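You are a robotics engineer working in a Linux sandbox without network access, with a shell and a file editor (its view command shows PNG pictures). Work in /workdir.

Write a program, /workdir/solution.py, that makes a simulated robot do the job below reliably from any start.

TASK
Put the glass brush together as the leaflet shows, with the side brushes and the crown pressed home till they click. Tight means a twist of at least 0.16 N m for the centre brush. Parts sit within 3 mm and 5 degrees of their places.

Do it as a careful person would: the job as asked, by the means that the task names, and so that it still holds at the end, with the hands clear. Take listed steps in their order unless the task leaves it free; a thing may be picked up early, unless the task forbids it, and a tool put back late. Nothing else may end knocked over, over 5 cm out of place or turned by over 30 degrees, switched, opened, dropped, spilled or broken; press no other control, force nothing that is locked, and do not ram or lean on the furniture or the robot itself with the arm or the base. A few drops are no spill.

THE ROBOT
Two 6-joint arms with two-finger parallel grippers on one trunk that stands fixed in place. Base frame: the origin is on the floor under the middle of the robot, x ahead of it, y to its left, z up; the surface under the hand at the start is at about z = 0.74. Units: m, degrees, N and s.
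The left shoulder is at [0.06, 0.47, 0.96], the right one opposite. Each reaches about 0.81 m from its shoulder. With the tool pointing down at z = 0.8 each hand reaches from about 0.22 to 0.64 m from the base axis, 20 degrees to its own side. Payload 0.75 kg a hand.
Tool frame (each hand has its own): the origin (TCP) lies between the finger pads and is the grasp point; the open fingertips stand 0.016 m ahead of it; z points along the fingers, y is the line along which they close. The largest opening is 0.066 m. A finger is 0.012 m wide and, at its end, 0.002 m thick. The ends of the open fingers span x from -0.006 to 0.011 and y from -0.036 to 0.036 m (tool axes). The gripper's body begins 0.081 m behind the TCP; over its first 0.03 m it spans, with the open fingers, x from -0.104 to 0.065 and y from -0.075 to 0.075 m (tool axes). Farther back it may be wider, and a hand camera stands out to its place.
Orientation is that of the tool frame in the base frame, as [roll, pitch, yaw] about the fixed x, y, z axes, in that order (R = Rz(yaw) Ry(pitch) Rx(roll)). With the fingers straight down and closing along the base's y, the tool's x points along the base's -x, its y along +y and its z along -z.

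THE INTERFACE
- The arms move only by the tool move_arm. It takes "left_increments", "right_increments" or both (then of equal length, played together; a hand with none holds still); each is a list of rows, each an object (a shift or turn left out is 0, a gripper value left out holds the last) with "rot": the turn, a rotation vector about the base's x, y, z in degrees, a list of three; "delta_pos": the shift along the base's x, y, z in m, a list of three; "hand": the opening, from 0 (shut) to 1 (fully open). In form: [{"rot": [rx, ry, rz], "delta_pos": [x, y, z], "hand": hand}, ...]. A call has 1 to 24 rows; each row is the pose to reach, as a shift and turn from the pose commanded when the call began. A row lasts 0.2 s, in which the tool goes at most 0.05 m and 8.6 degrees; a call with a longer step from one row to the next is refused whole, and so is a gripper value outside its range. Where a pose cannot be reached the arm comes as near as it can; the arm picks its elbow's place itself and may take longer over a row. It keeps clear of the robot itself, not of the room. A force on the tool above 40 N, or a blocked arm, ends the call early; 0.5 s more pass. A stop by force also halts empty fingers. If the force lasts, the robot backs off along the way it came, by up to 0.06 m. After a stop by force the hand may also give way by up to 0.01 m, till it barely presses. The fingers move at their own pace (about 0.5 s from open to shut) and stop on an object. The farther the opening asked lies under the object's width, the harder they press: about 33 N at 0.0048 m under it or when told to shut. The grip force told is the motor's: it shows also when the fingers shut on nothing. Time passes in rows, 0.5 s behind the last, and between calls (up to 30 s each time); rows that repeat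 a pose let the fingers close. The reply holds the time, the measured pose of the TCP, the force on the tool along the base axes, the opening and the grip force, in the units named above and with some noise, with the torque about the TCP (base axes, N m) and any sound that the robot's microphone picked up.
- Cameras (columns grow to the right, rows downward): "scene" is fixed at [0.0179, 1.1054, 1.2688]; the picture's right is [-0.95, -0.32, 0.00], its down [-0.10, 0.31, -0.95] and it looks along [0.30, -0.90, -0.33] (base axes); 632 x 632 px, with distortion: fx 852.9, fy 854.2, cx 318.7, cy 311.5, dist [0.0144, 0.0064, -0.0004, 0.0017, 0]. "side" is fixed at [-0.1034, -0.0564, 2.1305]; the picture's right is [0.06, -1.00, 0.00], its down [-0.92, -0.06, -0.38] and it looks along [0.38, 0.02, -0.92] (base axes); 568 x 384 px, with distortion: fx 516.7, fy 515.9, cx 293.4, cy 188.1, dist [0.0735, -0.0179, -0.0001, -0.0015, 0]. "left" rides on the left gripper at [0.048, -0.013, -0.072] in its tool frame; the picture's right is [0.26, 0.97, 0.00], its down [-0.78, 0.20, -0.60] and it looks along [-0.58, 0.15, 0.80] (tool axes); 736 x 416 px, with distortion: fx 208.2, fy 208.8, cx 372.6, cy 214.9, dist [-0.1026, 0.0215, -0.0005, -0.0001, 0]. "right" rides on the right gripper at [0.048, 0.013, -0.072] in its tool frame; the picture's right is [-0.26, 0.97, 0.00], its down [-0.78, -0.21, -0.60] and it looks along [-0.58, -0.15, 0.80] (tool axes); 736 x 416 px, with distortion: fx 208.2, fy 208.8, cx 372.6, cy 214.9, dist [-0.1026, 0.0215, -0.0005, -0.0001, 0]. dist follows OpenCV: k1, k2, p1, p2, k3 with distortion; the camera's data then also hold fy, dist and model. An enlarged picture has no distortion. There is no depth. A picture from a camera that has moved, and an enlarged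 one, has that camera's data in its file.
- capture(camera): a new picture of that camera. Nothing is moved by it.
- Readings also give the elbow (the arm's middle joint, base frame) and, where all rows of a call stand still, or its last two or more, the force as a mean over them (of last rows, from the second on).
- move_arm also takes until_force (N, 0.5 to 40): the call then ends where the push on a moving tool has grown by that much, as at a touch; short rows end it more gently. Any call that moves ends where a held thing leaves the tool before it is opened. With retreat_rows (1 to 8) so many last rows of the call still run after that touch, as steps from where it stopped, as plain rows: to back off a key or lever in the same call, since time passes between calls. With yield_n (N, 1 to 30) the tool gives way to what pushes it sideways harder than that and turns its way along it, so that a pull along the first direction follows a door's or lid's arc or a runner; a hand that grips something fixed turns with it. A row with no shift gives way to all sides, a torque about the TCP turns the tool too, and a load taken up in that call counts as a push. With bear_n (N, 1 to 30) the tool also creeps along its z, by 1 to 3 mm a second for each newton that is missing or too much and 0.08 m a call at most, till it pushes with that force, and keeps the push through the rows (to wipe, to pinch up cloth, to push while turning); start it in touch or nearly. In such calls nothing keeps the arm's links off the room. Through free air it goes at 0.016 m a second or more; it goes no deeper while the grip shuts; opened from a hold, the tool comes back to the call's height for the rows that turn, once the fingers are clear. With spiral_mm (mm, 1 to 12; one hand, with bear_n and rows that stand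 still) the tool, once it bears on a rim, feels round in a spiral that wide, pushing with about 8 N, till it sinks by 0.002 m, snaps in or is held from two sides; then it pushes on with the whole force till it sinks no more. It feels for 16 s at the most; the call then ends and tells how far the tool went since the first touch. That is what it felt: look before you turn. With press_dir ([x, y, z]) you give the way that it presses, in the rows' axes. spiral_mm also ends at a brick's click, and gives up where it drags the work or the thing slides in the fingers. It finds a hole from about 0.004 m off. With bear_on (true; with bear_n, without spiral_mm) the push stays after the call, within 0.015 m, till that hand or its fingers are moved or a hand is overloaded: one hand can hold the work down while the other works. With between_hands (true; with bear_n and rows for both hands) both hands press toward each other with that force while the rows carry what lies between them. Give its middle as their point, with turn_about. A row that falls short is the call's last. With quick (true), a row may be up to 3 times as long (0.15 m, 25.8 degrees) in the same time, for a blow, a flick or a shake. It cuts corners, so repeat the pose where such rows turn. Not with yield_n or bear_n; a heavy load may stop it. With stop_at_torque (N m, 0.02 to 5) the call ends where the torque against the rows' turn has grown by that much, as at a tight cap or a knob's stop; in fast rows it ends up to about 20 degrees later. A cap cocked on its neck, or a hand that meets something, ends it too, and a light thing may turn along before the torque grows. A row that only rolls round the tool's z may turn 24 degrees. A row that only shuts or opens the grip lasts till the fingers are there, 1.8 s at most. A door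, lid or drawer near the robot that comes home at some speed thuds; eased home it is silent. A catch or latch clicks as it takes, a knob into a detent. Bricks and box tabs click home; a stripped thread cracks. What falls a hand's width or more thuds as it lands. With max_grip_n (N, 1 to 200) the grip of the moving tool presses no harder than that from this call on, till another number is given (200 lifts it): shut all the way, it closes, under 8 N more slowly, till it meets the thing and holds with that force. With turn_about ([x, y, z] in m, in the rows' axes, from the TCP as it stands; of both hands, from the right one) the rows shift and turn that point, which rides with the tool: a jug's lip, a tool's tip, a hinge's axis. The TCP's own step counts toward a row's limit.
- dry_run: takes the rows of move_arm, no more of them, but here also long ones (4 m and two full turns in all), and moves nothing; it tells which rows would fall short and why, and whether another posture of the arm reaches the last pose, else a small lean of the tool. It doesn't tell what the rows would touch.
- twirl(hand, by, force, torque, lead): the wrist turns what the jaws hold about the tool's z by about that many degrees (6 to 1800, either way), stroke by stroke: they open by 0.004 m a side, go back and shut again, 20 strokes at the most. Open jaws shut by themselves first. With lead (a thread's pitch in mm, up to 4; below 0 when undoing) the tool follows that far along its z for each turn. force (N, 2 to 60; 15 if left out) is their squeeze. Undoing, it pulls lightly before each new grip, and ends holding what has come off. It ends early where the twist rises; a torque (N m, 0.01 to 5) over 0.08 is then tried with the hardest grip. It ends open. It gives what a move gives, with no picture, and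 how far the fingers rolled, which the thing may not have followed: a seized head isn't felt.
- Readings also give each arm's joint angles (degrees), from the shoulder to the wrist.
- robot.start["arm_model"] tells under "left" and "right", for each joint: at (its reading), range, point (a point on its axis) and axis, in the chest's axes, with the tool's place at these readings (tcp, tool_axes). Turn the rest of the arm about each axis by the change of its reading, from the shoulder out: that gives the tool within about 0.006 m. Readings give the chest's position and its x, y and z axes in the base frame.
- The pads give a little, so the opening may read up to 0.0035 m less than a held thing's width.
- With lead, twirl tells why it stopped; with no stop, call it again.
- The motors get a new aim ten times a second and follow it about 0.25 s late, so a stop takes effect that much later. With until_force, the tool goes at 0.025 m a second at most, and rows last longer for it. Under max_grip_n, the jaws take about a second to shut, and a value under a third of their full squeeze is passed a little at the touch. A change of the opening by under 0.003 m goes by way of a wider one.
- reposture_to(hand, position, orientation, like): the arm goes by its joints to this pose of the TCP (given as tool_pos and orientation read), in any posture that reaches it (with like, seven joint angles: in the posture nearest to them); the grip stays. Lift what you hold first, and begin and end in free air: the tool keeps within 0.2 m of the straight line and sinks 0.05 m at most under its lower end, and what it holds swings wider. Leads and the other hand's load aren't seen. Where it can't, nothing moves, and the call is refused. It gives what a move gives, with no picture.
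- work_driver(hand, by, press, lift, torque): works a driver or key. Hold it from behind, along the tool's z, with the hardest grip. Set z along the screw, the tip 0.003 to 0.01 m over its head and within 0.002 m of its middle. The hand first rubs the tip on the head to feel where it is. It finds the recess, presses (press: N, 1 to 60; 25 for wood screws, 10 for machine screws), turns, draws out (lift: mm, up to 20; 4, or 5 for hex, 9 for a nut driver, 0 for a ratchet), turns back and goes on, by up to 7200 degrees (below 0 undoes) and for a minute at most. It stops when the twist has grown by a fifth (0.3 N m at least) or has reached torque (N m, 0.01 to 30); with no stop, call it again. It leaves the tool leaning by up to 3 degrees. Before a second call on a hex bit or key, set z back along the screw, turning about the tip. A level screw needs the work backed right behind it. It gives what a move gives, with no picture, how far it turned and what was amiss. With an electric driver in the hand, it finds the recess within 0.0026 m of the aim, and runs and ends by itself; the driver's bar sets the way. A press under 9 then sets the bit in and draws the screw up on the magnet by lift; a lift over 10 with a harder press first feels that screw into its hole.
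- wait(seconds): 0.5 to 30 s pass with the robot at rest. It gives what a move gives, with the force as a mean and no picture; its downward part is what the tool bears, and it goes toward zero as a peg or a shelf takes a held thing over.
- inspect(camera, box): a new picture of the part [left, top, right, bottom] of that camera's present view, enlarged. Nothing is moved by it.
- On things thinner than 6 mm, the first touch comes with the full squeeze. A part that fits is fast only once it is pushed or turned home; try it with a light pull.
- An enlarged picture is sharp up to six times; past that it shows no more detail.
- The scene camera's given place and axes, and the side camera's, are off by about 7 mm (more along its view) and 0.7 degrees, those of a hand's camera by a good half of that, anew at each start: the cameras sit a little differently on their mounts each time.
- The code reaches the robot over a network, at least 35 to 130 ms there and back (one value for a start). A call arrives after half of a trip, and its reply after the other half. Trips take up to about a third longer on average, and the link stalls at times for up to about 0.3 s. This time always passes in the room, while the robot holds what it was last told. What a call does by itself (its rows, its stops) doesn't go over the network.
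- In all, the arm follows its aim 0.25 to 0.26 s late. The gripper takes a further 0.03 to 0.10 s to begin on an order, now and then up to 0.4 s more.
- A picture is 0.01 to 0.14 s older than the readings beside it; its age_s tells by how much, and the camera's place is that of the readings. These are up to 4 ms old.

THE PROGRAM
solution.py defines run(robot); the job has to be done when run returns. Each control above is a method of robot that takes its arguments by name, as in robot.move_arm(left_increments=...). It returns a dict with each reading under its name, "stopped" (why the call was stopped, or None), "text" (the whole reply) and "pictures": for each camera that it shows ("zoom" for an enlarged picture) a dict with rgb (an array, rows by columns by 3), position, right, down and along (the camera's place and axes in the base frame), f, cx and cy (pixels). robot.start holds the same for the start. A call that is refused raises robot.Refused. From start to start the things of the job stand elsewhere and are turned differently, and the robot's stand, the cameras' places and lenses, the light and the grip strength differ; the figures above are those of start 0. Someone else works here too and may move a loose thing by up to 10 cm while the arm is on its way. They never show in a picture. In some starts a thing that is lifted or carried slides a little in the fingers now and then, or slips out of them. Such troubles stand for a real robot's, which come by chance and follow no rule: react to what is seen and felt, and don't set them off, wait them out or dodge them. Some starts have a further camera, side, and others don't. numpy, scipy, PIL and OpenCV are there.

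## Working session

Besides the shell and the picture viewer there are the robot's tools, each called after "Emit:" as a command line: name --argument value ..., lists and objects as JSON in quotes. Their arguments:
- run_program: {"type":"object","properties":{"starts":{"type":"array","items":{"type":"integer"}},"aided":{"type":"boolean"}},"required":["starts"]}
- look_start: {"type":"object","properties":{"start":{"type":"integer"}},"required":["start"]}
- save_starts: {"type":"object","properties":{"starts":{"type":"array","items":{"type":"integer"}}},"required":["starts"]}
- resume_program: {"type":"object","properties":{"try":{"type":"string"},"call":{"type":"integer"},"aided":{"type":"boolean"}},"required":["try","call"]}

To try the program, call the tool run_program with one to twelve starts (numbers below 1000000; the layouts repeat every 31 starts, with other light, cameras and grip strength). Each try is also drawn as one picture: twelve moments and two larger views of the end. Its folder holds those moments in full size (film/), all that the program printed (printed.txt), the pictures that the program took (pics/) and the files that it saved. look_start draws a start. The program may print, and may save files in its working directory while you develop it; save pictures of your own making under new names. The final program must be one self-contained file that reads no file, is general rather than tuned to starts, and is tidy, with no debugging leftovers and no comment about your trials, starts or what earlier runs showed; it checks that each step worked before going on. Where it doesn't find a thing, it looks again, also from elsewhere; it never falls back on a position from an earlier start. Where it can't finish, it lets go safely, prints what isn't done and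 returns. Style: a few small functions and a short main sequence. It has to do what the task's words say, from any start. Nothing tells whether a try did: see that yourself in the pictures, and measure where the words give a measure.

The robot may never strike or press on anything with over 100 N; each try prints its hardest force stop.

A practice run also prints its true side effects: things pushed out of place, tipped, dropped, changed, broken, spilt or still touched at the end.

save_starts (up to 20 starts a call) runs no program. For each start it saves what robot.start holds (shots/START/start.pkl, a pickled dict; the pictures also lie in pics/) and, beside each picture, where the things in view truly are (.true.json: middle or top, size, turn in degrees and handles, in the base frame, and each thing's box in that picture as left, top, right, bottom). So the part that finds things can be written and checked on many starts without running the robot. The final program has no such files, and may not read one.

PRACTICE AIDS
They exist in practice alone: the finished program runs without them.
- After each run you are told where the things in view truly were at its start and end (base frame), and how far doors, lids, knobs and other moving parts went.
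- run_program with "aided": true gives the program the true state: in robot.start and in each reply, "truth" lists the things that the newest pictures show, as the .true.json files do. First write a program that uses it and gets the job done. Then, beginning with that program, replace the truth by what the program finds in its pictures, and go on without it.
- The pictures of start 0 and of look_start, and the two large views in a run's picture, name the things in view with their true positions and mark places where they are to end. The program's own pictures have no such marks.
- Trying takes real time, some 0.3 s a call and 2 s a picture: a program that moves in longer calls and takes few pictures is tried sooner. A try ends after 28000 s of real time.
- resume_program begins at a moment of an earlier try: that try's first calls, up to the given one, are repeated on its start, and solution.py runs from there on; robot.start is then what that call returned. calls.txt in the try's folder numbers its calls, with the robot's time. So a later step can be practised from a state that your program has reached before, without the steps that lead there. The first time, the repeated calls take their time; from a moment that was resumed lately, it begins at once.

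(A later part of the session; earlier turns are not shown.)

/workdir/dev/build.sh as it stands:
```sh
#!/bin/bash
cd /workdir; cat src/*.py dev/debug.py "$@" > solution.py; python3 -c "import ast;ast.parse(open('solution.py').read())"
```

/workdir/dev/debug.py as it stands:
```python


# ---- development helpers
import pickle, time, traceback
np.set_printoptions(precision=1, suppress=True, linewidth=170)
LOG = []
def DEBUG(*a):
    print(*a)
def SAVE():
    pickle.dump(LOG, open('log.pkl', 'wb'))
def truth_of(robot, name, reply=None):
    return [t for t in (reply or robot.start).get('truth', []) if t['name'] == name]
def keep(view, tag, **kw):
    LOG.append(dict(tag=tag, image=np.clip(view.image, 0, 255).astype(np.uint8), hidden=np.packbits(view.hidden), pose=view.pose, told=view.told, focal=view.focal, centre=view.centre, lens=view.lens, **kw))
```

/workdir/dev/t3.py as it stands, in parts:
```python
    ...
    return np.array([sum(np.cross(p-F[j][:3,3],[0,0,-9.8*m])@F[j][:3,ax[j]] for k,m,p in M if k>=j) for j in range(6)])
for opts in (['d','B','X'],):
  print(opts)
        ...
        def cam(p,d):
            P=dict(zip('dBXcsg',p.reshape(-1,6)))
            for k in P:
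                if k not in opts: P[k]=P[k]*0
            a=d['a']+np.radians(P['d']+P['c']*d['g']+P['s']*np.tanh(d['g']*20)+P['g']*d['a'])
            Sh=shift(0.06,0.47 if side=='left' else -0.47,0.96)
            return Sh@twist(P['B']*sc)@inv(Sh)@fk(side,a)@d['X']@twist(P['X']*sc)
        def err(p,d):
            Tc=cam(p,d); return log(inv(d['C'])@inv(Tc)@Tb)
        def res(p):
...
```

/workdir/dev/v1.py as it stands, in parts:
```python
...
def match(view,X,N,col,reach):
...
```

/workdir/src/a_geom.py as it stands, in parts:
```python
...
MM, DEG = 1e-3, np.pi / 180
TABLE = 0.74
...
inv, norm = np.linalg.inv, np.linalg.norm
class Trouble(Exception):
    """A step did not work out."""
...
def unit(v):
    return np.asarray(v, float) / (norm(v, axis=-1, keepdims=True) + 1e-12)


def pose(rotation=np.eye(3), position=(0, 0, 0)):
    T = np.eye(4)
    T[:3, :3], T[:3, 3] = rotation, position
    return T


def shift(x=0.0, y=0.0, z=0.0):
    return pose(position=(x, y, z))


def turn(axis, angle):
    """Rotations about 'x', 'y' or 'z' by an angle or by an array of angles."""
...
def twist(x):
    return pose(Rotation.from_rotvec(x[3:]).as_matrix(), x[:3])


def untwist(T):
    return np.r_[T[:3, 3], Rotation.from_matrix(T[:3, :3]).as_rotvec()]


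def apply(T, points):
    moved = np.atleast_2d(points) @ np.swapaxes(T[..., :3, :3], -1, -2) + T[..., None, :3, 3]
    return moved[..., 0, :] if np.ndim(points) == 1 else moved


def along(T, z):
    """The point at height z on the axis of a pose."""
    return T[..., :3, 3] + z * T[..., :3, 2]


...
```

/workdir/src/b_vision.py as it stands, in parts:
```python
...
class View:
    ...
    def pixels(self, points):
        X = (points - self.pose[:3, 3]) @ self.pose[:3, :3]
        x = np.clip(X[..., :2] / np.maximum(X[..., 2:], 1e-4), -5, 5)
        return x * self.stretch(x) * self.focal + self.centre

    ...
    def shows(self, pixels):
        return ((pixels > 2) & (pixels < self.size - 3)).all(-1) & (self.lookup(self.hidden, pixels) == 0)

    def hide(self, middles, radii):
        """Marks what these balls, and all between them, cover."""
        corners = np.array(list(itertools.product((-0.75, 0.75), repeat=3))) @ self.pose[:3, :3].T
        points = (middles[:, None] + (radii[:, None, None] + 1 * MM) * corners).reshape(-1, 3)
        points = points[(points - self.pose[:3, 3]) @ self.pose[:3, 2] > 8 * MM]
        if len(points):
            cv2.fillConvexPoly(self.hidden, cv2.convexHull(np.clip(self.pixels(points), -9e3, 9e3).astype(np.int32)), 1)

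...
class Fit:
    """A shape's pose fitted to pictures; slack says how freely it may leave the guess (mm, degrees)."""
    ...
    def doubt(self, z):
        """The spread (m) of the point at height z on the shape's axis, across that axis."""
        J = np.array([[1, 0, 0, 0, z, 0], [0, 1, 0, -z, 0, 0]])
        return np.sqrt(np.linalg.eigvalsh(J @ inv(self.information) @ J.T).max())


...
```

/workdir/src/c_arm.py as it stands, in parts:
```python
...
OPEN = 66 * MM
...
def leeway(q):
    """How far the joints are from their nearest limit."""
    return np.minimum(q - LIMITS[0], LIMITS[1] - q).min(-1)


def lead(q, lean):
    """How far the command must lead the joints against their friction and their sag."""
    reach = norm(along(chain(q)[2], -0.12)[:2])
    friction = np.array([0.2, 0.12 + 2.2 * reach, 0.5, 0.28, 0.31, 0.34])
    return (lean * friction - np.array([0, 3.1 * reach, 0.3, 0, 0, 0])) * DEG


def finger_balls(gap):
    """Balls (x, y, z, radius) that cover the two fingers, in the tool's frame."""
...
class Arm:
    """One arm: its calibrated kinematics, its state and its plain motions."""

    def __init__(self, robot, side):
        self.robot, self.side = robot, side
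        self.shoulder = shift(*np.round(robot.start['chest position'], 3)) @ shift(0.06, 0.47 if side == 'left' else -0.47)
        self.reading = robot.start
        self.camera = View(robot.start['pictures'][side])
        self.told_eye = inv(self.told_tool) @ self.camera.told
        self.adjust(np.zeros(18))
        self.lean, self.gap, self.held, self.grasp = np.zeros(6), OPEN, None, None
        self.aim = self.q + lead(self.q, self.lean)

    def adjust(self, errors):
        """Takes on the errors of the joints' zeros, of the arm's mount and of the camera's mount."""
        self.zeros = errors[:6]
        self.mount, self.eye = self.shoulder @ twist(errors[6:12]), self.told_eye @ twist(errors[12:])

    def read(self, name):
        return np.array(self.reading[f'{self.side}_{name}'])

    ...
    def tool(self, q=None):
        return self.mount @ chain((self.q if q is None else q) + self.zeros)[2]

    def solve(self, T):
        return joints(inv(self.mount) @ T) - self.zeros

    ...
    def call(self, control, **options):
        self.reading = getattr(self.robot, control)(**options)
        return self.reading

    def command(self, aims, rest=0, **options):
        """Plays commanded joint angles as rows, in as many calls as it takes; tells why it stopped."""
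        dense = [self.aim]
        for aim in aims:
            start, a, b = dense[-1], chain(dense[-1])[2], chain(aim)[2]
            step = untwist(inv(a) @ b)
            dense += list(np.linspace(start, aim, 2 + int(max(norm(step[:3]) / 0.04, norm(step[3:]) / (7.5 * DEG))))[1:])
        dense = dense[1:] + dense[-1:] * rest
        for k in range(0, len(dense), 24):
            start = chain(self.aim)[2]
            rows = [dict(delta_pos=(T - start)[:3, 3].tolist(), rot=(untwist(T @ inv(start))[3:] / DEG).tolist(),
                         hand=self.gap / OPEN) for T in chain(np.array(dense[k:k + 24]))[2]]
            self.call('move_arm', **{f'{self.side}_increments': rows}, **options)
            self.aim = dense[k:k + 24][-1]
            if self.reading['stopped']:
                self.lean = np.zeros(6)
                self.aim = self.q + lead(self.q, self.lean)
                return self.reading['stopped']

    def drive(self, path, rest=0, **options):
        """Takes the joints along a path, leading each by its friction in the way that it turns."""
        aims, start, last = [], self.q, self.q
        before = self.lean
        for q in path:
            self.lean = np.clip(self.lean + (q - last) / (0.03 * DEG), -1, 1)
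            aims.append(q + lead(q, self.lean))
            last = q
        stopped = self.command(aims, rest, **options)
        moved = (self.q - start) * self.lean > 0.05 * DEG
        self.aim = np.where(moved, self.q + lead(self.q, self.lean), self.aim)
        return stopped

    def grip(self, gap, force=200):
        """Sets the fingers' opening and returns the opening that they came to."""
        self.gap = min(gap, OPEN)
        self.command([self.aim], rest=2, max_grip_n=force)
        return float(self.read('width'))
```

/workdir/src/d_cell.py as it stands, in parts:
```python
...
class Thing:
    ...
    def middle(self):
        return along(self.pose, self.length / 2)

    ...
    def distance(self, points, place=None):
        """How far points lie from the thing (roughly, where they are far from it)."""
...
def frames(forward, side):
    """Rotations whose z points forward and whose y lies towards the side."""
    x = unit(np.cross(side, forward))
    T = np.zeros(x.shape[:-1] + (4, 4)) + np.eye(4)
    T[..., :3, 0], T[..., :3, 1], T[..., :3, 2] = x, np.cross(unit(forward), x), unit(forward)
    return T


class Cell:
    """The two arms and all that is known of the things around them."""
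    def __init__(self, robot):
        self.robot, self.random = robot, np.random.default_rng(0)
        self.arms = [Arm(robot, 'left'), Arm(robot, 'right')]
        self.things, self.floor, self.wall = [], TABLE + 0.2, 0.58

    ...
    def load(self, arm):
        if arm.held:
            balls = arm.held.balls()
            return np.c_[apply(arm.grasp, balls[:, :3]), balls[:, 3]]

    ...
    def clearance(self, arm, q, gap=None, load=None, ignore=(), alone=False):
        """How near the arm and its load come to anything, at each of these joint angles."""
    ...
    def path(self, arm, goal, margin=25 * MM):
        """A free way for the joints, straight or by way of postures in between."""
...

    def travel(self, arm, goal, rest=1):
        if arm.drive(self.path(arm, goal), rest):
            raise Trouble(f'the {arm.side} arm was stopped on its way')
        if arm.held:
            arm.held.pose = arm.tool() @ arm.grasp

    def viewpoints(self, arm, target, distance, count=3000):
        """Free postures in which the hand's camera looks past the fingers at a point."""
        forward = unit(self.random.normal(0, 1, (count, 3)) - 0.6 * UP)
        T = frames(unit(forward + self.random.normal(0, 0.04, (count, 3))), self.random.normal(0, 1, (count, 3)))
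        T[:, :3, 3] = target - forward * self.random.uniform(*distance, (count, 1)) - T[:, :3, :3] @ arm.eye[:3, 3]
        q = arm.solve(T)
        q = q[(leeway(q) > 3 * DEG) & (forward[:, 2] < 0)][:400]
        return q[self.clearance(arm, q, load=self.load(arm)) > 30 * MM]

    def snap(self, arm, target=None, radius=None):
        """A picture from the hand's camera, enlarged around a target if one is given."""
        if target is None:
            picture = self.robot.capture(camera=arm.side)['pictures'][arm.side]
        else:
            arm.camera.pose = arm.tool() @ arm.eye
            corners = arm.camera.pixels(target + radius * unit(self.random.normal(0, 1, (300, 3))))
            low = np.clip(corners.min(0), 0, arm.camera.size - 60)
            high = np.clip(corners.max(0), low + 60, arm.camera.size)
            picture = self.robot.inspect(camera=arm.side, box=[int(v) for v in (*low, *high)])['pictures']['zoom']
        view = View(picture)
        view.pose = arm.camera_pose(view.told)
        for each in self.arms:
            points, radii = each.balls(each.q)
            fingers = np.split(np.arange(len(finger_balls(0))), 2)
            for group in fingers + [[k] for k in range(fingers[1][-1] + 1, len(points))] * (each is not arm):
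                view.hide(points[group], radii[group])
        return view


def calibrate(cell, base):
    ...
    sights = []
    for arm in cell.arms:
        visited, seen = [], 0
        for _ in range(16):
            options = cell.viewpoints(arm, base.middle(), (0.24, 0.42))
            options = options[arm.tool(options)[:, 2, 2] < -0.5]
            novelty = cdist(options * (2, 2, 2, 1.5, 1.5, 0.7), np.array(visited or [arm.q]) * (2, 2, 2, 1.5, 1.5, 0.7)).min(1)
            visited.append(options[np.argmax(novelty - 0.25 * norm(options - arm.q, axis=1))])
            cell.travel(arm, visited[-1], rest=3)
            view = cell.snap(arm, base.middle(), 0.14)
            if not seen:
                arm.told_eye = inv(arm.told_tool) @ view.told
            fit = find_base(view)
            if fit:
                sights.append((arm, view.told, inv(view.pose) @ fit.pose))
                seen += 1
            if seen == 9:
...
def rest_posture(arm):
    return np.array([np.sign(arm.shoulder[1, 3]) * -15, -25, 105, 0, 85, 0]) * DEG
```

View /tmp/a.png

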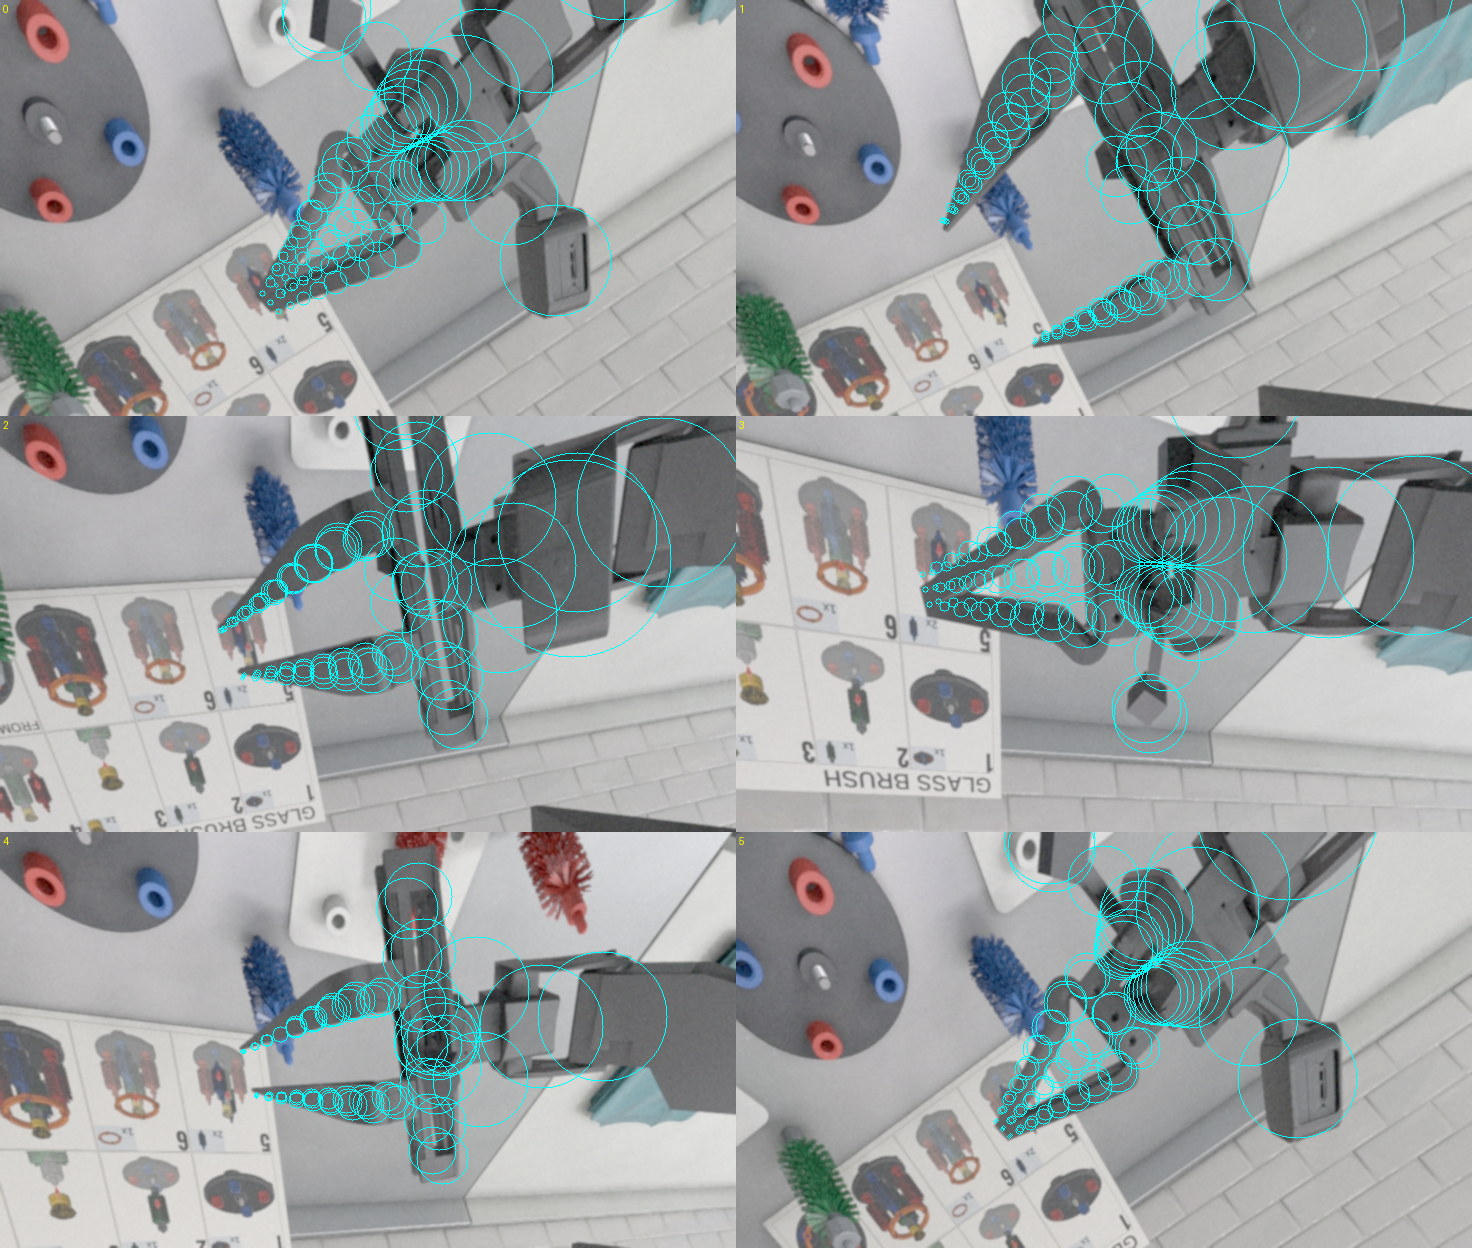

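View /tmp/b.png

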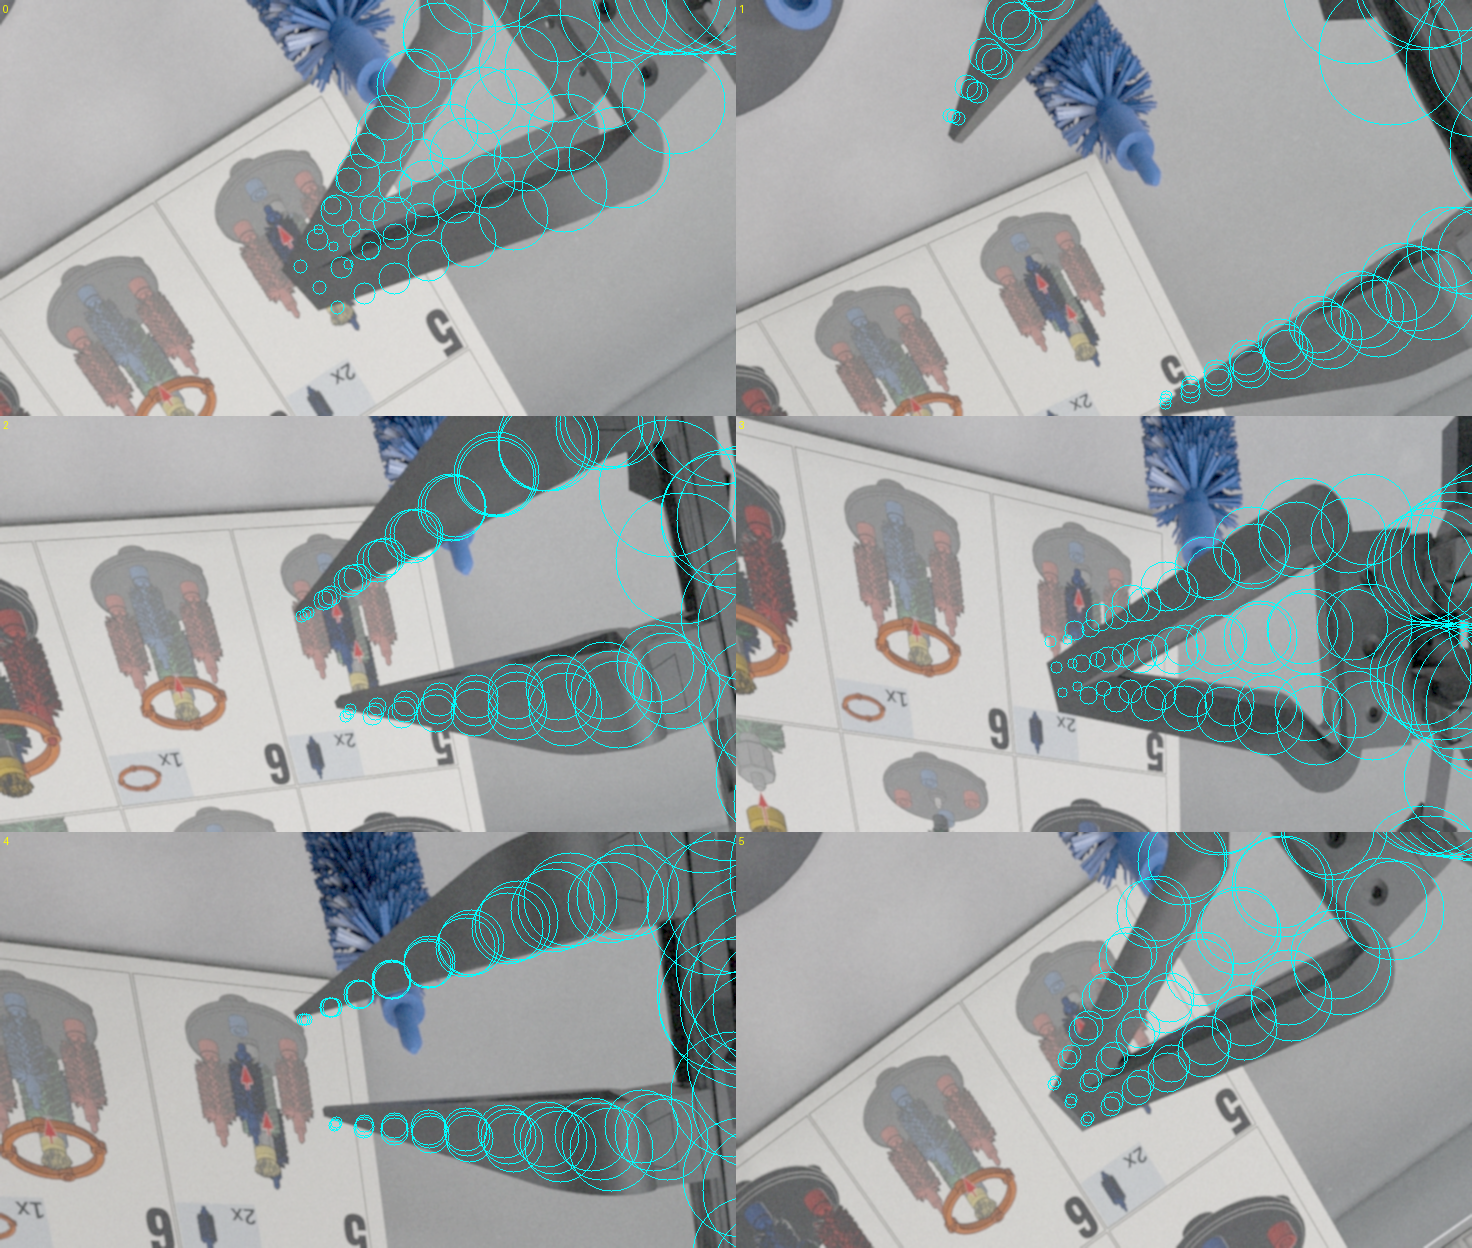

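View /tmp/c.png

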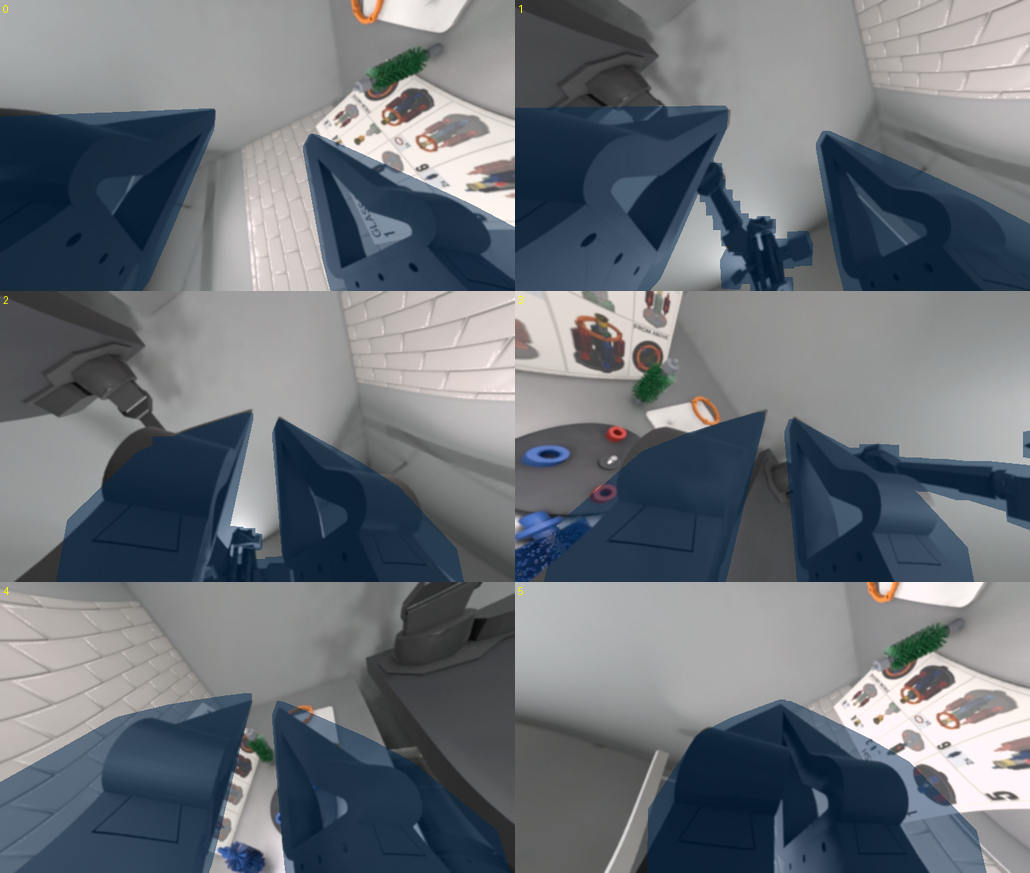

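```bash
cd /workdir; python3 - <<'E'
import pickle,numpy as np
np.set_printoptions(precision=2,suppress=True,linewidth=170)
c=pickle.load(open('runs/008_start0/cal.pkl','rb'))
sc=np.r_[[np.pi/180]*6,[1e-3]*3,[np.pi/180]*3,[1e-3]*3,[np.pi/180]*3]
print(c['err'].reshape(2,18)/sc); print([e[:3,3]*1000 for e in c['eyes']])
E
sed -e "s/for opts in (\['d','B','X'\],)/for opts in (['d','B','X'],['d','B','X','g'],['d','B','X','c','g'],['d','B','X','s','g'])/" -e "s/+P\['g'\]\*d\['a'\]//" -e "s/Tc=cam(p,d); return log(inv(d\['C'\])/Tc=cam(p,d); C=d['C'].copy(); C[:3,3]*=1+p[30]*0.01*('g' in opts); return log(inv(C)/" dev/t3.py > dev/t6.py; python3 dev/t6.py
```

```text
[[ 0.62 -0.02 -0.08 -1.59  1.19 -0.07  2.73 -0.66 -0.56 -0.05  0.05  0.1  -1.61 -0.55  0.26  0.05  0.19  0.15]
 [ 1.38  0.19 -0.19 -4.61 -1.47 -2.77 -2.73  0.65 -2.5  -0.17 -0.2   0.19 -1.51 -0.47 -4.03  0.23  0.1   0.03]]
[array([ 48.55, -12.49, -71.35]), array([ 48.37,  13.19, -72.51])]
['d', 'B', 'X']
  0 l rms [0.18, 0.19, 0.32, 0.06, 0.05, 0.03] d[ 0.1  0.1 -0.1 -1.6  1.2 -0.1] B[ 5.6  3.7 -0.7 -0.1 -0.   0.1] X[-1.4 -0.5  0.2  0.1  0.2  0.1]
  0 r rms [0.17, 0.33, 0.26, 0.05, 0.04, 0.05] d[ 0.6  0.1 -0.1 -4.6 -1.5 -2.7] B[-6.5  4.5 -3.2 -0.2 -0.2  0.6] X[-1.3 -0.3 -4.4  0.2  0.1  0. ]
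  1 l rms [0.46, 0.37, 0.47, 0.08, 0.06, 0.08] d[ 0.2  0.7 -0.6 -0.5 -0.5  2.6] B[-6.7 -2.  -1.   0.  -0.4  0.2] X[ 1.6 -1.4 -5.2 -0.2 -0.1 -0.1]
  1 r rms [0.45, 0.24, 0.41, 0.07, 0.08, 0.05] d[-0.2  0.5 -0.3  1.6  0.3  0.5] B[ 1.7 -3.7 -2.4  0.1 -0.3 -0.2] X[ 0.2  1.8 -2.3 -0.3 -0.  -0. ]
  2 l rms [0.16, 0.18, 0.34, 0.03, 0.04, 0.02] d[-0.4 -0.1  0.2  2.7 -0.9 -2.1] B[-1.5 -2.7  1.1  0.2  0.1 -0.4] X[ 3.5  0.  -5.4  0.1 -0.1 -0.1]
  2 r rms [0.16, 0.28, 0.31, 0.05, 0.05, 0.03] d[ 0.  -0.3 -0.  -0.4  2.7  0.5] B[ 8.5  1.2  0.1 -0.2  0.5  0. ] X[-3.2  0.6  3.4  0.3  0.1  0.1]
['d', 'B', 'X', 'g']
  0 l rms [0.18, 0.19, 0.33, 0.06, 0.05, 0.03] d[ 0.1  0.1 -0.1 -1.6  1.2 -0.1] B[ 5.6  3.7 -0.7 -0.1 -0.   0.1] X[-1.4 -0.5  0.3  0.1  0.2  0.1] g[-0.  0.  0.  0.  0.  0.]
  0 r rms [0.17, 0.3, 0.23, 0.05, 0.04, 0.05] d[ 0.6  0.2 -0.2 -4.6 -1.5 -2.7] B[-7.1  4.2 -2.5 -0.2 -0.2  0.6] X[-1.2 -0.3 -4.5  0.2  0.1  0. ] g[0.2 0.  0.  0.  0.  0. ]
  1 l rms [0.44, 0.37, 0.48, 0.07, 0.06, 0.08] d[ 0.2  0.7 -0.6 -0.5 -0.5  2.6] B[-7.1 -1.5 -0.2  0.1 -0.3  0.2] X[ 1.6 -1.4 -5.5 -0.2 -0.1 -0.1] g[0.2 0.  0.  0.  0.  0. ]
  1 r rms [0.45, 0.22, 0.42, 0.07, 0.08, 0.05] d[-0.2  0.5 -0.3  1.6  0.3  0.5] B[ 1.9 -3.6 -2.7  0.1 -0.3 -0.2] X[ 0.2  1.8 -2.3 -0.3 -0.  -0. ] g[-0.1  0.   0.   0.   0.   0. ]
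  2 l rms [0.17, 0.15, 0.32, 0.03, 0.04, 0.02] d[-0.4 -0.   0.2  2.7 -0.9 -2.1] B[-1.4 -3.   0.6  0.2  0.1 -0.4] X[ 3.5 -0.  -5.2  0.1 -0.1 -0.1] g[-0.2  0.   0.   0.   0.   0. ]
  2 r rms [0.13, 0.23, 0.28, 0.05, 0.05, 0.03] d[ 0.  -0.3 -0.  -0.4  2.7  0.5] B[ 8.7  1.4 -0.4 -0.2  0.5  0. ] X[-3.2  0.5  3.9  0.3  0.1  0.1] g[-0.2  0.   0.   0.   0.   0. ]
['d', 'B', 'X', 'c', 'g']
  0 l rms [0.15, 0.19, 0.26, 0.06, 0.05, 0.03] d[ 0.1  0.3 -0.2 -1.6  1.2 -0.1] B[ 5.1  4.2 -0.  -0.1 -0.   0.1] X[-1.4 -0.6  0.3  0.1  0.2  0.1] c[ 0.  -0.  -0.  -0.   0.   0.1] g[0.1 0.  0.  0.  0.  0. ]
  0 r rms [0.18, 0.25, 0.23, 0.05, 0.04, 0.05] d[ 0.6 -0.   0.2 -4.6 -1.5 -2.7] B[-6.2  4.9 -3.4 -0.1 -0.3  0.6] X[-1.2 -0.2 -4.6  0.2  0.1  0. ] c[ 0.   0.  -0.1  0.1 -0.   0.3] g[0. 0. 0. 0. 0. 0.]
  1 l rms [0.43, 0.37, 0.46, 0.07, 0.06, 0.08] d[ 0.2  0.8 -0.8 -0.5 -0.5  2.6] B[-7.3 -1.1  0.8  0.  -0.4  0.2] X[ 1.6 -1.9 -4.6 -0.2 -0.1 -0.1] c[ 0.  -0.   0.   0.1  0.2  0.7] g[0.2 0.  0.  0.  0.  0. ]
  1 r rms [0.43, 0.22, 0.39, 0.07, 0.07, 0.06] d[-0.2  0.7  0.1  1.6  0.2  0.5] B[ 1.7 -3.8 -1.9  0.2 -0.5 -0.2] X[ 0.2  1.4 -1.5 -0.3 -0.  -0. ] c[ 0.  -0.  -0.1  0.2  0.2  0.3] g[-0.1  0.   0.   0.   0.   0. ]
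  2 l rms [0.17, 0.14, 0.33, 0.03, 0.04, 0.02] d[-0.4  0.  -0.1  2.7 -0.9 -2.1] B[-1.4 -2.9  0.9  0.1  0.  -0.4] X[ 3.5 -0.3 -4.7  0.1 -0.1 -0.1] c[-0.   0.   0.1  0.1 -0.   0.2] g[-0.2  0.   0.   0.   0.   0. ]
  2 r rms [0.14, 0.2, 0.3, 0.04, 0.04, 0.03] d[ 0.  -0.1  0.4 -0.4  2.7  0.5] B[ 8.3  0.9 -0.3 -0.3  0.6  0. ] X[-3.3  0.7  3.3  0.3  0.1  0.1] c[-0.  -0.  -0.1 -0.2 -0.   0.1] g[-0.1  0.   0.   0.   0.   0. ]
['d', 'B', 'X', 's', 'g']
  0 l rms [0.17, 0.18, 0.33, 0.06, 0.05, 0.03] d[ 0.1  0.1 -0.1 -1.6  1.2 -0.1] B[ 5.6  3.7 -0.6 -0.1 -0.   0.1] X[-1.4 -0.6  0.4  0.1  0.2  0.1] s[ 0.  0. -0.  0.  0. -0.] g[-0.  0.  0.  0.  0.  0.]
  0 r rms [0.15, 0.29, 0.24, 0.05, 0.04, 0.05] d[ 0.6  0.1 -0.1 -4.6 -1.5 -2.7] B[-6.8  4.3 -3.  -0.2 -0.2  0.6] X[-1.2 -0.1 -4.8  0.2  0.1  0. ] s[-0.  0. -0. -0. -0.  0.] g[0.1 0.  0.  0.  0.  0. ]
  1 l rms [0.38, 0.37, 0.44, 0.07, 0.06, 0.08] d[ 0.2  0.6 -0.5 -0.5 -0.5  2.6] B[-7.2 -1.6  0.1  0.  -0.3  0.2] X[ 1.6 -1.8 -4.7 -0.2 -0.1 -0.1] s[-0.   0.1 -0.1  0.   0.1  0.1] g[0.1 0.  0.  0.  0.  0. ]
  1 r rms [0.44, 0.23, 0.41, 0.07, 0.08, 0.05] d[-0.2  0.4 -0.3  1.6  0.3  0.4] B[ 1.9 -3.5 -2.9  0.1 -0.3 -0.2] X[ 0.2  1.8 -2.2 -0.3 -0.  -0. ] s[-0.   0.1 -0.   0.   0.   0.1] g[-0.1  0.   0.   0.   0.   0. ]
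  2 l rms [0.17, 0.15, 0.32, 0.03, 0.04, 0.02] d[-0.4 -0.   0.2  2.7 -0.9 -2.1] B[-1.4 -3.   0.7  0.1  0.1 -0.4] X[ 3.5 -0.1 -5.1  0.1 -0.1 -0.1] s[ 0. -0.  0.  0.  0.  0.] g[-0.2  0.   0.   0.   0.   0. ]
  2 r rms [0.14, 0.23, 0.28, 0.05, 0.05, 0.03] d[ 0.  -0.3 -0.  -0.4  2.7  0.5] B[ 8.7  1.4 -0.5 -0.2  0.5  0. ] X[-3.2  0.5  3.8  0.3  0.1  0.1] s[ 0. -0. -0.  0. -0.  0.] g[-0.2  0.   0.   0.   0.   0. ]
```

```bash
cd /workdir; python3 - <<'E'
s=open('src/c_arm.py').read()
s=s.replace('''    def __init__(self, robot, side):
        self.robot, self.side = robot, side
''','''    def __init__(self, robot, side, reading):
        self.robot, self.side, self.reading = robot, side, reading
''').replace("        self.reading = robot.start\n","")
s=s.replace('''        self.reading = getattr(self.robot, control)(**options)
        return self.reading
''','''        self.reading.update(getattr(self.robot, control)(**options))
        TRACE(self, control, options)
''')
s=s.replace('''                self.lean = np.zeros(6)
                self.aim = self.q + lead(self.q, self.lean)
                return self.reading['stopped']
''','''                self.forget()
                return self.reading['stopped']

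    def forget(self):
        """Takes the command to be where the arm stands, as it is after a stop."""
        self.lean = np.zeros(6)
        self.aim = self.q + lead(self.q, self.lean)
''')
s=s.replace('''        self.lean, self.gap, self.held, self.grasp = np.zeros(6), OPEN, None, None
        self.aim = self.q + lead(self.q, self.lean)
''','''        self.gap, self.held, self.grasp = OPEN, None, None
        self.forget()
''')
s=s.replace("        before = self.lean\n","")
s=s.replace('''    def grip(self''','''    def relax(self):
        """Takes the lead off the joints, so that they do not creep on."""
        self.lean = np.zeros(6)
        self.command([self.q + lead(self.q, self.lean)])

    def glide(self, goal, tries=1, pace=12 * MM, **options):
        """Takes the tool straight to a pose and corrects it there."""
        for k in range(tries):
            start = self.tool()
            way = untwist(inv(start) @ goal)
            size = max(norm(way[:3]), 0.15 * norm(way[3:]))
            if k and size < 0.7 * MM:
                break
            steps = np.linspace(0, 1, 2 + int(size / pace))[1:]
            if self.drive(self.solve(np.array([start @ twist(s * way) for s in steps])), rest=1, **options):
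                return self.reading['stopped']

    def grip(self''')
open('src/c_arm.py','w').write(s)
s=open('src/d_cell.py').read()
s=s.replace("        self.arms = [Arm(robot, 'left'), Arm(robot, 'right')]\n","        self.reading = dict(robot.start)\n        self.arms = [Arm(robot, side, self.reading) for side in ('left', 'right')]\n")
s=s.replace("T = frames(unit(forward + self.random.normal(0, 0.04, (count, 3))), self.random.normal(0, 1, (count, 3)))","T = frames(forward, self.random.normal(0, 1, (count, 3))) @ turn('y', 5 * DEG)")
s=s.replace("def travel(self, arm, goal, rest=1):\n        if arm.drive(self.path(arm, goal), rest):\n            raise Trouble(f'the {arm.side} arm was stopped on its way')\n","def travel(self, arm, goal):\n        if arm.drive(self.path(arm, goal), rest=1):\n            raise Trouble(f'the {arm.side} arm was stopped on its way')\n        arm.relax()\n")
s=s.replace("visited[-1], rest=3)","visited[-1])")
s=s.replace('''    def snap(self''','''    def best_view(self, arm, thing, earlier, distance):
        """The posture that shows most of a thing, from another side than the earlier views."""
        q = self.viewpoints(arm, thing.middle(), distance, 8000)
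        if not len(q):
            raise Trouble(f'the {arm.side} hand cannot look at the {thing.name}')
        eyes, balls = arm.tool(q) @ arm.eye, thing.balls()
        points = apply(thing.pose, balls[np.linspace(0, len(balls) - 1, 12).astype(int), :3])
        arm.camera.pose = np.eye(4)
        seen = arm.camera.shows(arm.camera.pixels(apply(inv(eyes), points)))
        sight = points + np.linspace(0.1, 0.8, 8)[:, None, None, None] * (eyes[:, None, :3, 3] - points)
        for other in self.things:
            seen &= (other is thing) | (other.distance(sight).min(0) > 2 * MM)
        middles, radii = self.other(arm).balls(self.other(arm).q)
        seen &= (cdist(sight.reshape(-1, 3), middles[::2]) > 1.2 * radii[::2]).all(1).reshape(8, len(q), -1).all(0)
        rays = unit(eyes[:, :3, 3] - thing.middle())
        alike = [abs(rays @ unit(view.pose[:3, 3] - thing.middle())) for view in earlier]
        alike.append(abs(rays @ thing.pose[:3, 2]) * (thing.length > thing.radius))
        return q[np.argmax(2 * seen.mean(1) - np.max(alike, 0) ** 3 - 0.08 * norm(q - arm.q, axis=1))]

    def snap(self''')
s=s.replace('''        self.things, self.floor''','''        for arm in self.arms:
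            for finger in np.split(finger_balls(OPEN), 2):
                arm.camera.hide(apply(arm.told_tool, finger[:, :3]), finger[:, 3])
        self.things, self.floor''')
open('src/d_cell.py','w').write(s)
E
cat >> dev/debug.py <<'E'
CALLS = []
def TRACE(arm, control, options):
    r = arm.reading
    CALLS.append(dict(side=arm.side, control=control, options=options, t=r['t'], q=arm.q, aim=arm.aim.copy(), lean=arm.lean.copy(), force=arm.read('force'), moment=arm.read('moment'),
        width=arm.read('width'), grip=arm.read('gripper_force'), stopped=r['stopped'], text=r['text'], tool=arm.tool()))
def SAVE():
    pickle.dump(LOG, open('log.pkl', 'wb')); pickle.dump(CALLS, open('calls.pkl', 'wb'))
def extra(arm):
    import re
    return ' | '.join(l for l in arm.reading['text'].split('\n') if not re.match(r'\s*(left_|right_|chest|t:)', l) and l.strip())[:300]
def cached(cell, path):
    c = pickle.load(open(path, 'rb'))
    for arm, e, x in zip(cell.arms, np.split(c['err'], 2), c['eyes']):
        arm.told_eye = x; arm.adjust(e)
    return c
def truth_pose(t):
    T = pose(position=t['centre']) @ turn('z', t['yaw'] * DEG)
    return T
E
cat > dev/x2.py <<'E'
def grasp_pose(h, tilt, flip, depth, azimuth):
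    return turn('z', azimuth) @ shift(z=h) @ turn('y', tilt) @ turn('x', np.pi) @ turn('z', np.pi * flip) @ shift(-2 * MM, 0, -depth)
def locate(cell, thing, arm, n=2, tag=None, slack=(8,8,8,6,6,3), distance=(0.2,0.3), own=None):
    views=[]
    for k in range(n):
        cell.travel(arm, cell.best_view(arm, thing, views, distance))
        if own: thing.pose=own.tool()@own.grasp
        views.append(cell.snap(arm, thing.middle(), 0.02+0.55*max(thing.length,2*thing.radius)))
        if own: views[-1].pose=inv(own.tool())@views[-1].pose; views[-1].world=own.tool()@views[-1].pose
    fit=Fit(views, thing.shape, own.grasp if own else thing.pose, slack, 10)
    for v in views: keep(v, tag or thing.name, name=thing.name, place=fit.pose)
    d=untwist(inv(own.grasp if own else thing.pose)@fit.pose)
    print('locate',thing.name,'moved',d[:3]/MM,d[3:]/DEG,'score %.2f doubt %.2f %.2f'%(fit.score,fit.doubt(0)/MM,fit.doubt(thing.length)/MM))
    if own: own.grasp=fit.pose; thing.pose=own.tool()@own.grasp
    else: thing.pose=fit.pose
def state(arm,tag,goal=None):
    e=(arm.tool()-goal)[:3,3]/MM if goal is not None else arm.tool()[:3,3]/MM
    print(tag,'t%.0f'%arm.reading['t'],e,'F',arm.read('force'),'M',arm.read('moment').round(2).tolist(),'w%.1f'%(arm.read('width')/MM),extra(arm))
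def setup(robot, cal):
    cell=Cell(robot); c=cached(cell,cal); cell.floor=TABLE
    base=Thing('base',c['base']); cell.things.append(base)
    for t in robot.start['truth']:
        name={'centre brush':'centre brush','crown brush':'crown','guide ring':'guide ring','side brush':'red brush'}.get(t['name'])
        if name:
            th=Thing(name,np.eye(4)); th.pose=truth_pose(t)
            if t['tilt']>45: th.pose=th.pose@turn('x',t['tilt']*DEG)
            th.pose=th.pose@shift(z=-th.length/2); cell.things.append(th)
    return cell,base
def best_q(cell,arm,Ts,**kw):
    q=arm.solve(Ts); ok=leeway(q)>0
    c=np.where(ok,np.minimum(cell.clearance(arm,q,**kw),0.02)+0.01*np.minimum(leeway(q),0.5)-0.001*norm(q-arm.q,axis=1),-1)
    k=np.argmax(c); print('best',k,c[k].round(3),q[k]/DEG); return Ts[k]
def run(robot):
    try:
        cell,base=setup(robot,'/workdir/runs/008_start0/cal.pkl'); L,R=cell.arms; cell.wall=0.62
        for arm in cell.arms: cell.travel(arm,rest_posture(arm))
        th=[t for t in cell.things if t.name=='centre brush'][0]
        locate(cell,th,R)
        az=np.arange(0,360,10)*DEG
        T=best_q(cell,R,th.pose@grasp_pose(0.150,0,0,6*MM,az),gap=0.05)
        R.gap=0.05
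        cell.travel(R,R.solve(shift(z=0.03)@T)); state(R,'pre',shift(z=0.03)@T)
        R.glide(shift(z=0.02)@T,3); state(R,'pre2',shift(z=0.02)@T)
        R.glide(T,3); state(R,'at',T)
        R.held,R.grasp=th,inv(R.tool())@th.pose
        R.grip(0); state(R,'grip',T)
        R.glide(shift(z=0.06)@T); state(R,'lift',shift(z=0.06)@T)
        goal=best_q(cell,R,base.pose@turn('z',az)@shift(z=0.056)@inv(R.grasp))
        cell.travel(R,R.solve(shift(z=0.015)@goal)); R.glide(goal,2); state(R,'hover',goal); R.relax(); th.pose=R.tool()@R.grasp
        locate(cell,th,L,own=R); state(R,'hover',goal)
        goal=best_q(cell,R,base.pose@turn('z',az)@shift(z=0.046)@inv(R.grasp))
        R.glide(shift(z=0.005)@goal,4); state(R,'hover',goal)
        for z in (2,-1,-4,-7,-10,-13,-16):
            R.glide(shift(z=z*MM)@goal); state(R,'z%d'%z,goal)
            keep(cell.snap(L,along(base.pose,0.045),0.035),'down')
            if (R.tool()-goal)[2,3]-z*MM>2.5*MM: break
        for k in range(4):
            R.call('twirl',hand='right',by=720,force=20,torque=0.25,lead=1.5); state(R,'twirl',goal)
            keep(cell.snap(L,along(base.pose,0.06),0.11),'twirl')
            if 'tight' in extra(R) or 'twist' in extra(R): break
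    except Exception: traceback.print_exc()
    SAVE()
E
dev/build.sh dev/x2.py
```

```text
(no output)
```

Emit:
run_program --starts '[0]' --aided true

```text
start 0: the program ran to its end; ended at 115 s after 50 calls; force stops 0; side effects: none; picture: runs/009_start0/film.png
truly, at the start (base frame, m): brush base middle [0.444, -0.076, 0.763], turned -86.0 degrees; guide ring middle [0.478, -0.444, 0.754], turned 84.0 degrees; centre brush middle [0.563, -0.223, 0.827], turned 56.0 degrees; crown brush middle [0.352, -0.223, 0.767], turned 101.0 degrees; side brush middle [0.363, 0.31, 0.819], turned -31.0 degrees; side brush middle [0.526, 0.063, 0.819], turned -153.0 degrees; side brush middle [0.341, 0.023, 0.763], turned 79.0 degrees; side brush middle [0.411, 0.2, 0.771], turned 98.0 degrees; side brush board middle [0.433, 0.185, 0.753], turned -92.0 degrees; centre brush board middle [0.435, -0.34, 0.752], turned -90.0 degrees
truly, at the end (base frame, m): brush base middle [0.444, -0.076, 0.763], turned -86.0 degrees; guide ring middle [0.478, -0.444, 0.754], turned 84.0 degrees; centre brush middle [0.434, 0.052, 0.779], turned 9.0 degrees; crown brush middle [0.352, -0.223, 0.767], turned 101.0 degrees; side brush middle [0.363, 0.31, 0.819], turned -31.0 degrees; side brush middle [0.526, 0.063, 0.819], turned -153.0 degrees; side brush middle [0.341, 0.023, 0.763], turned 79.0 degrees; side brush middle [0.414, 0.179, 0.771], turned 98.0 degrees; side brush board middle [0.433, 0.185, 0.753], turned -92.0 degrees; glass brush leaflet middle [0.726, -0.138, 0.873], turned -91.0 degrees; centre brush board middle [0.435, -0.34, 0.752], turned -90.0 degrees
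locate centre brush moved [ 0.  -3.3 -3.3] [-0.2 -0.2  0. ] score 0.49 doubt 0.15 0.16
best 9 0.011 [23.9 48.3 45.5  4.8 87.5 62.2]
pre t37 [1.9 1.3 4.2] F [2.6 1.7 2.5] M [0.01, 0.1, -0.02] w50.0 right joints allow a turn about the tool's z of: [110.0, -230.0]
pre2 t40 [-0.5 -0.4 -3.9] F [-1.  -0.2 -4.5] M [0.09, -0.3, -0.05] w50.0 right joints allow a turn about the tool's z of: [110.0, -230.0]
at t43 [ 0.5  0.4 -2.1] F [-19.6  -8.8  -2.6] M [0.16, -0.27, -0.07] w50.0 right joints allow a turn about the tool's z of: [110.0, -230.0]
grip t44 [ 0.5  0.2 -2.2] F [-4.8 -2.3  2. ] M [0.06, -0.06, -0.01] w28.7 right joints allow a turn about the tool's z of: [110.0, -230.0]
lift t46 [-0.7 -0.7 -0.7] F [-21.2  -8.7  -6.2] M [0.17, -0.27, -0.02] w28.7 right joints allow a turn about the tool's z of: [110.0, -230.0]
best 11 0.022 [43.5 45.3 40.   4.9 96.6 68.1]
hover t52 [-2.3 -0.1 -0.4] F [ 9.   7.9 -2. ] M [0.26, -0.17, -0.04] w28.7 right joints allow a turn about the tool's z of: [100.0, -240.0]
locate centre brush moved [-1.4  0.3 -0.4] [ 1.6 -4.5  0. ] score 0.61 doubt 0.41 1.07
hover t62 [-0.3  0.8  1.7] F [-2.2 -3.  -3.7] M [0.12, -0.03, -0.01] w28.7 left joints allow a turn about the tool's z of: [110.0, -230.0]
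best 21 0.023 [ 46.   37.3  56.6   1.5  83.8 -29.1]
hover t70 [ 0.2 -1.1  4.5] F [14.7 13.9  1.5] M [-0.18, 0.27, 0.03] w28.7 right joints allow a turn about the tool's z of: [200.0, -140.0]
z2 t71 [-1.7  0.3 -0.5] F [2.5 2.8 4.6] M [-0.25, 0.17, 0.02] w28.7 right joints allow a turn about the tool's z of: [200.0, -140.0]
z-1 t72 [1.1 0.2 2.3] F [-12.7 -12.5  -5.1] M [0.27, -0.16, 0.0] w28.7 right joints allow a turn about the tool's z of: [200.0, -140.0]
twirl t106 [ 0.9 -1.9 40.5] F [-10.8 -11.1  -5.4] M [0.18, -0.28, 0.04] w66.1 stopped: the force on the tool changed by as much as was asked; the commanded pose is now the measured one | fingers rolled: 180.0 | strokes: 2
twirl t110 [ 1.2 -1.8 40. ] F [-3.3 -4.9 -2.4] M [0.23, -0.07, 0.03] w0.0 fingers rolled: 0.0 | strokes: 0 | stopped: the jaws are shut, and hold nothing
twirl t113 [ 1.2 -1.7 40.3] F [-3.9 -2.9 -2.7] M [0.23, -0.08, -0.02] w0.0 fingers rolled: 0.0 | strokes: 0 | stopped: the jaws are shut, and hold nothing
twirl t115 [ 1.3 -1.7 40.5] F [-2.7 -2.9 -1.7] M [0.13, -0.08, -0.03] w0.0 fingers rolled: 0.0 | strokes: 0 | stopped: the jaws are shut, and hold nothing
```

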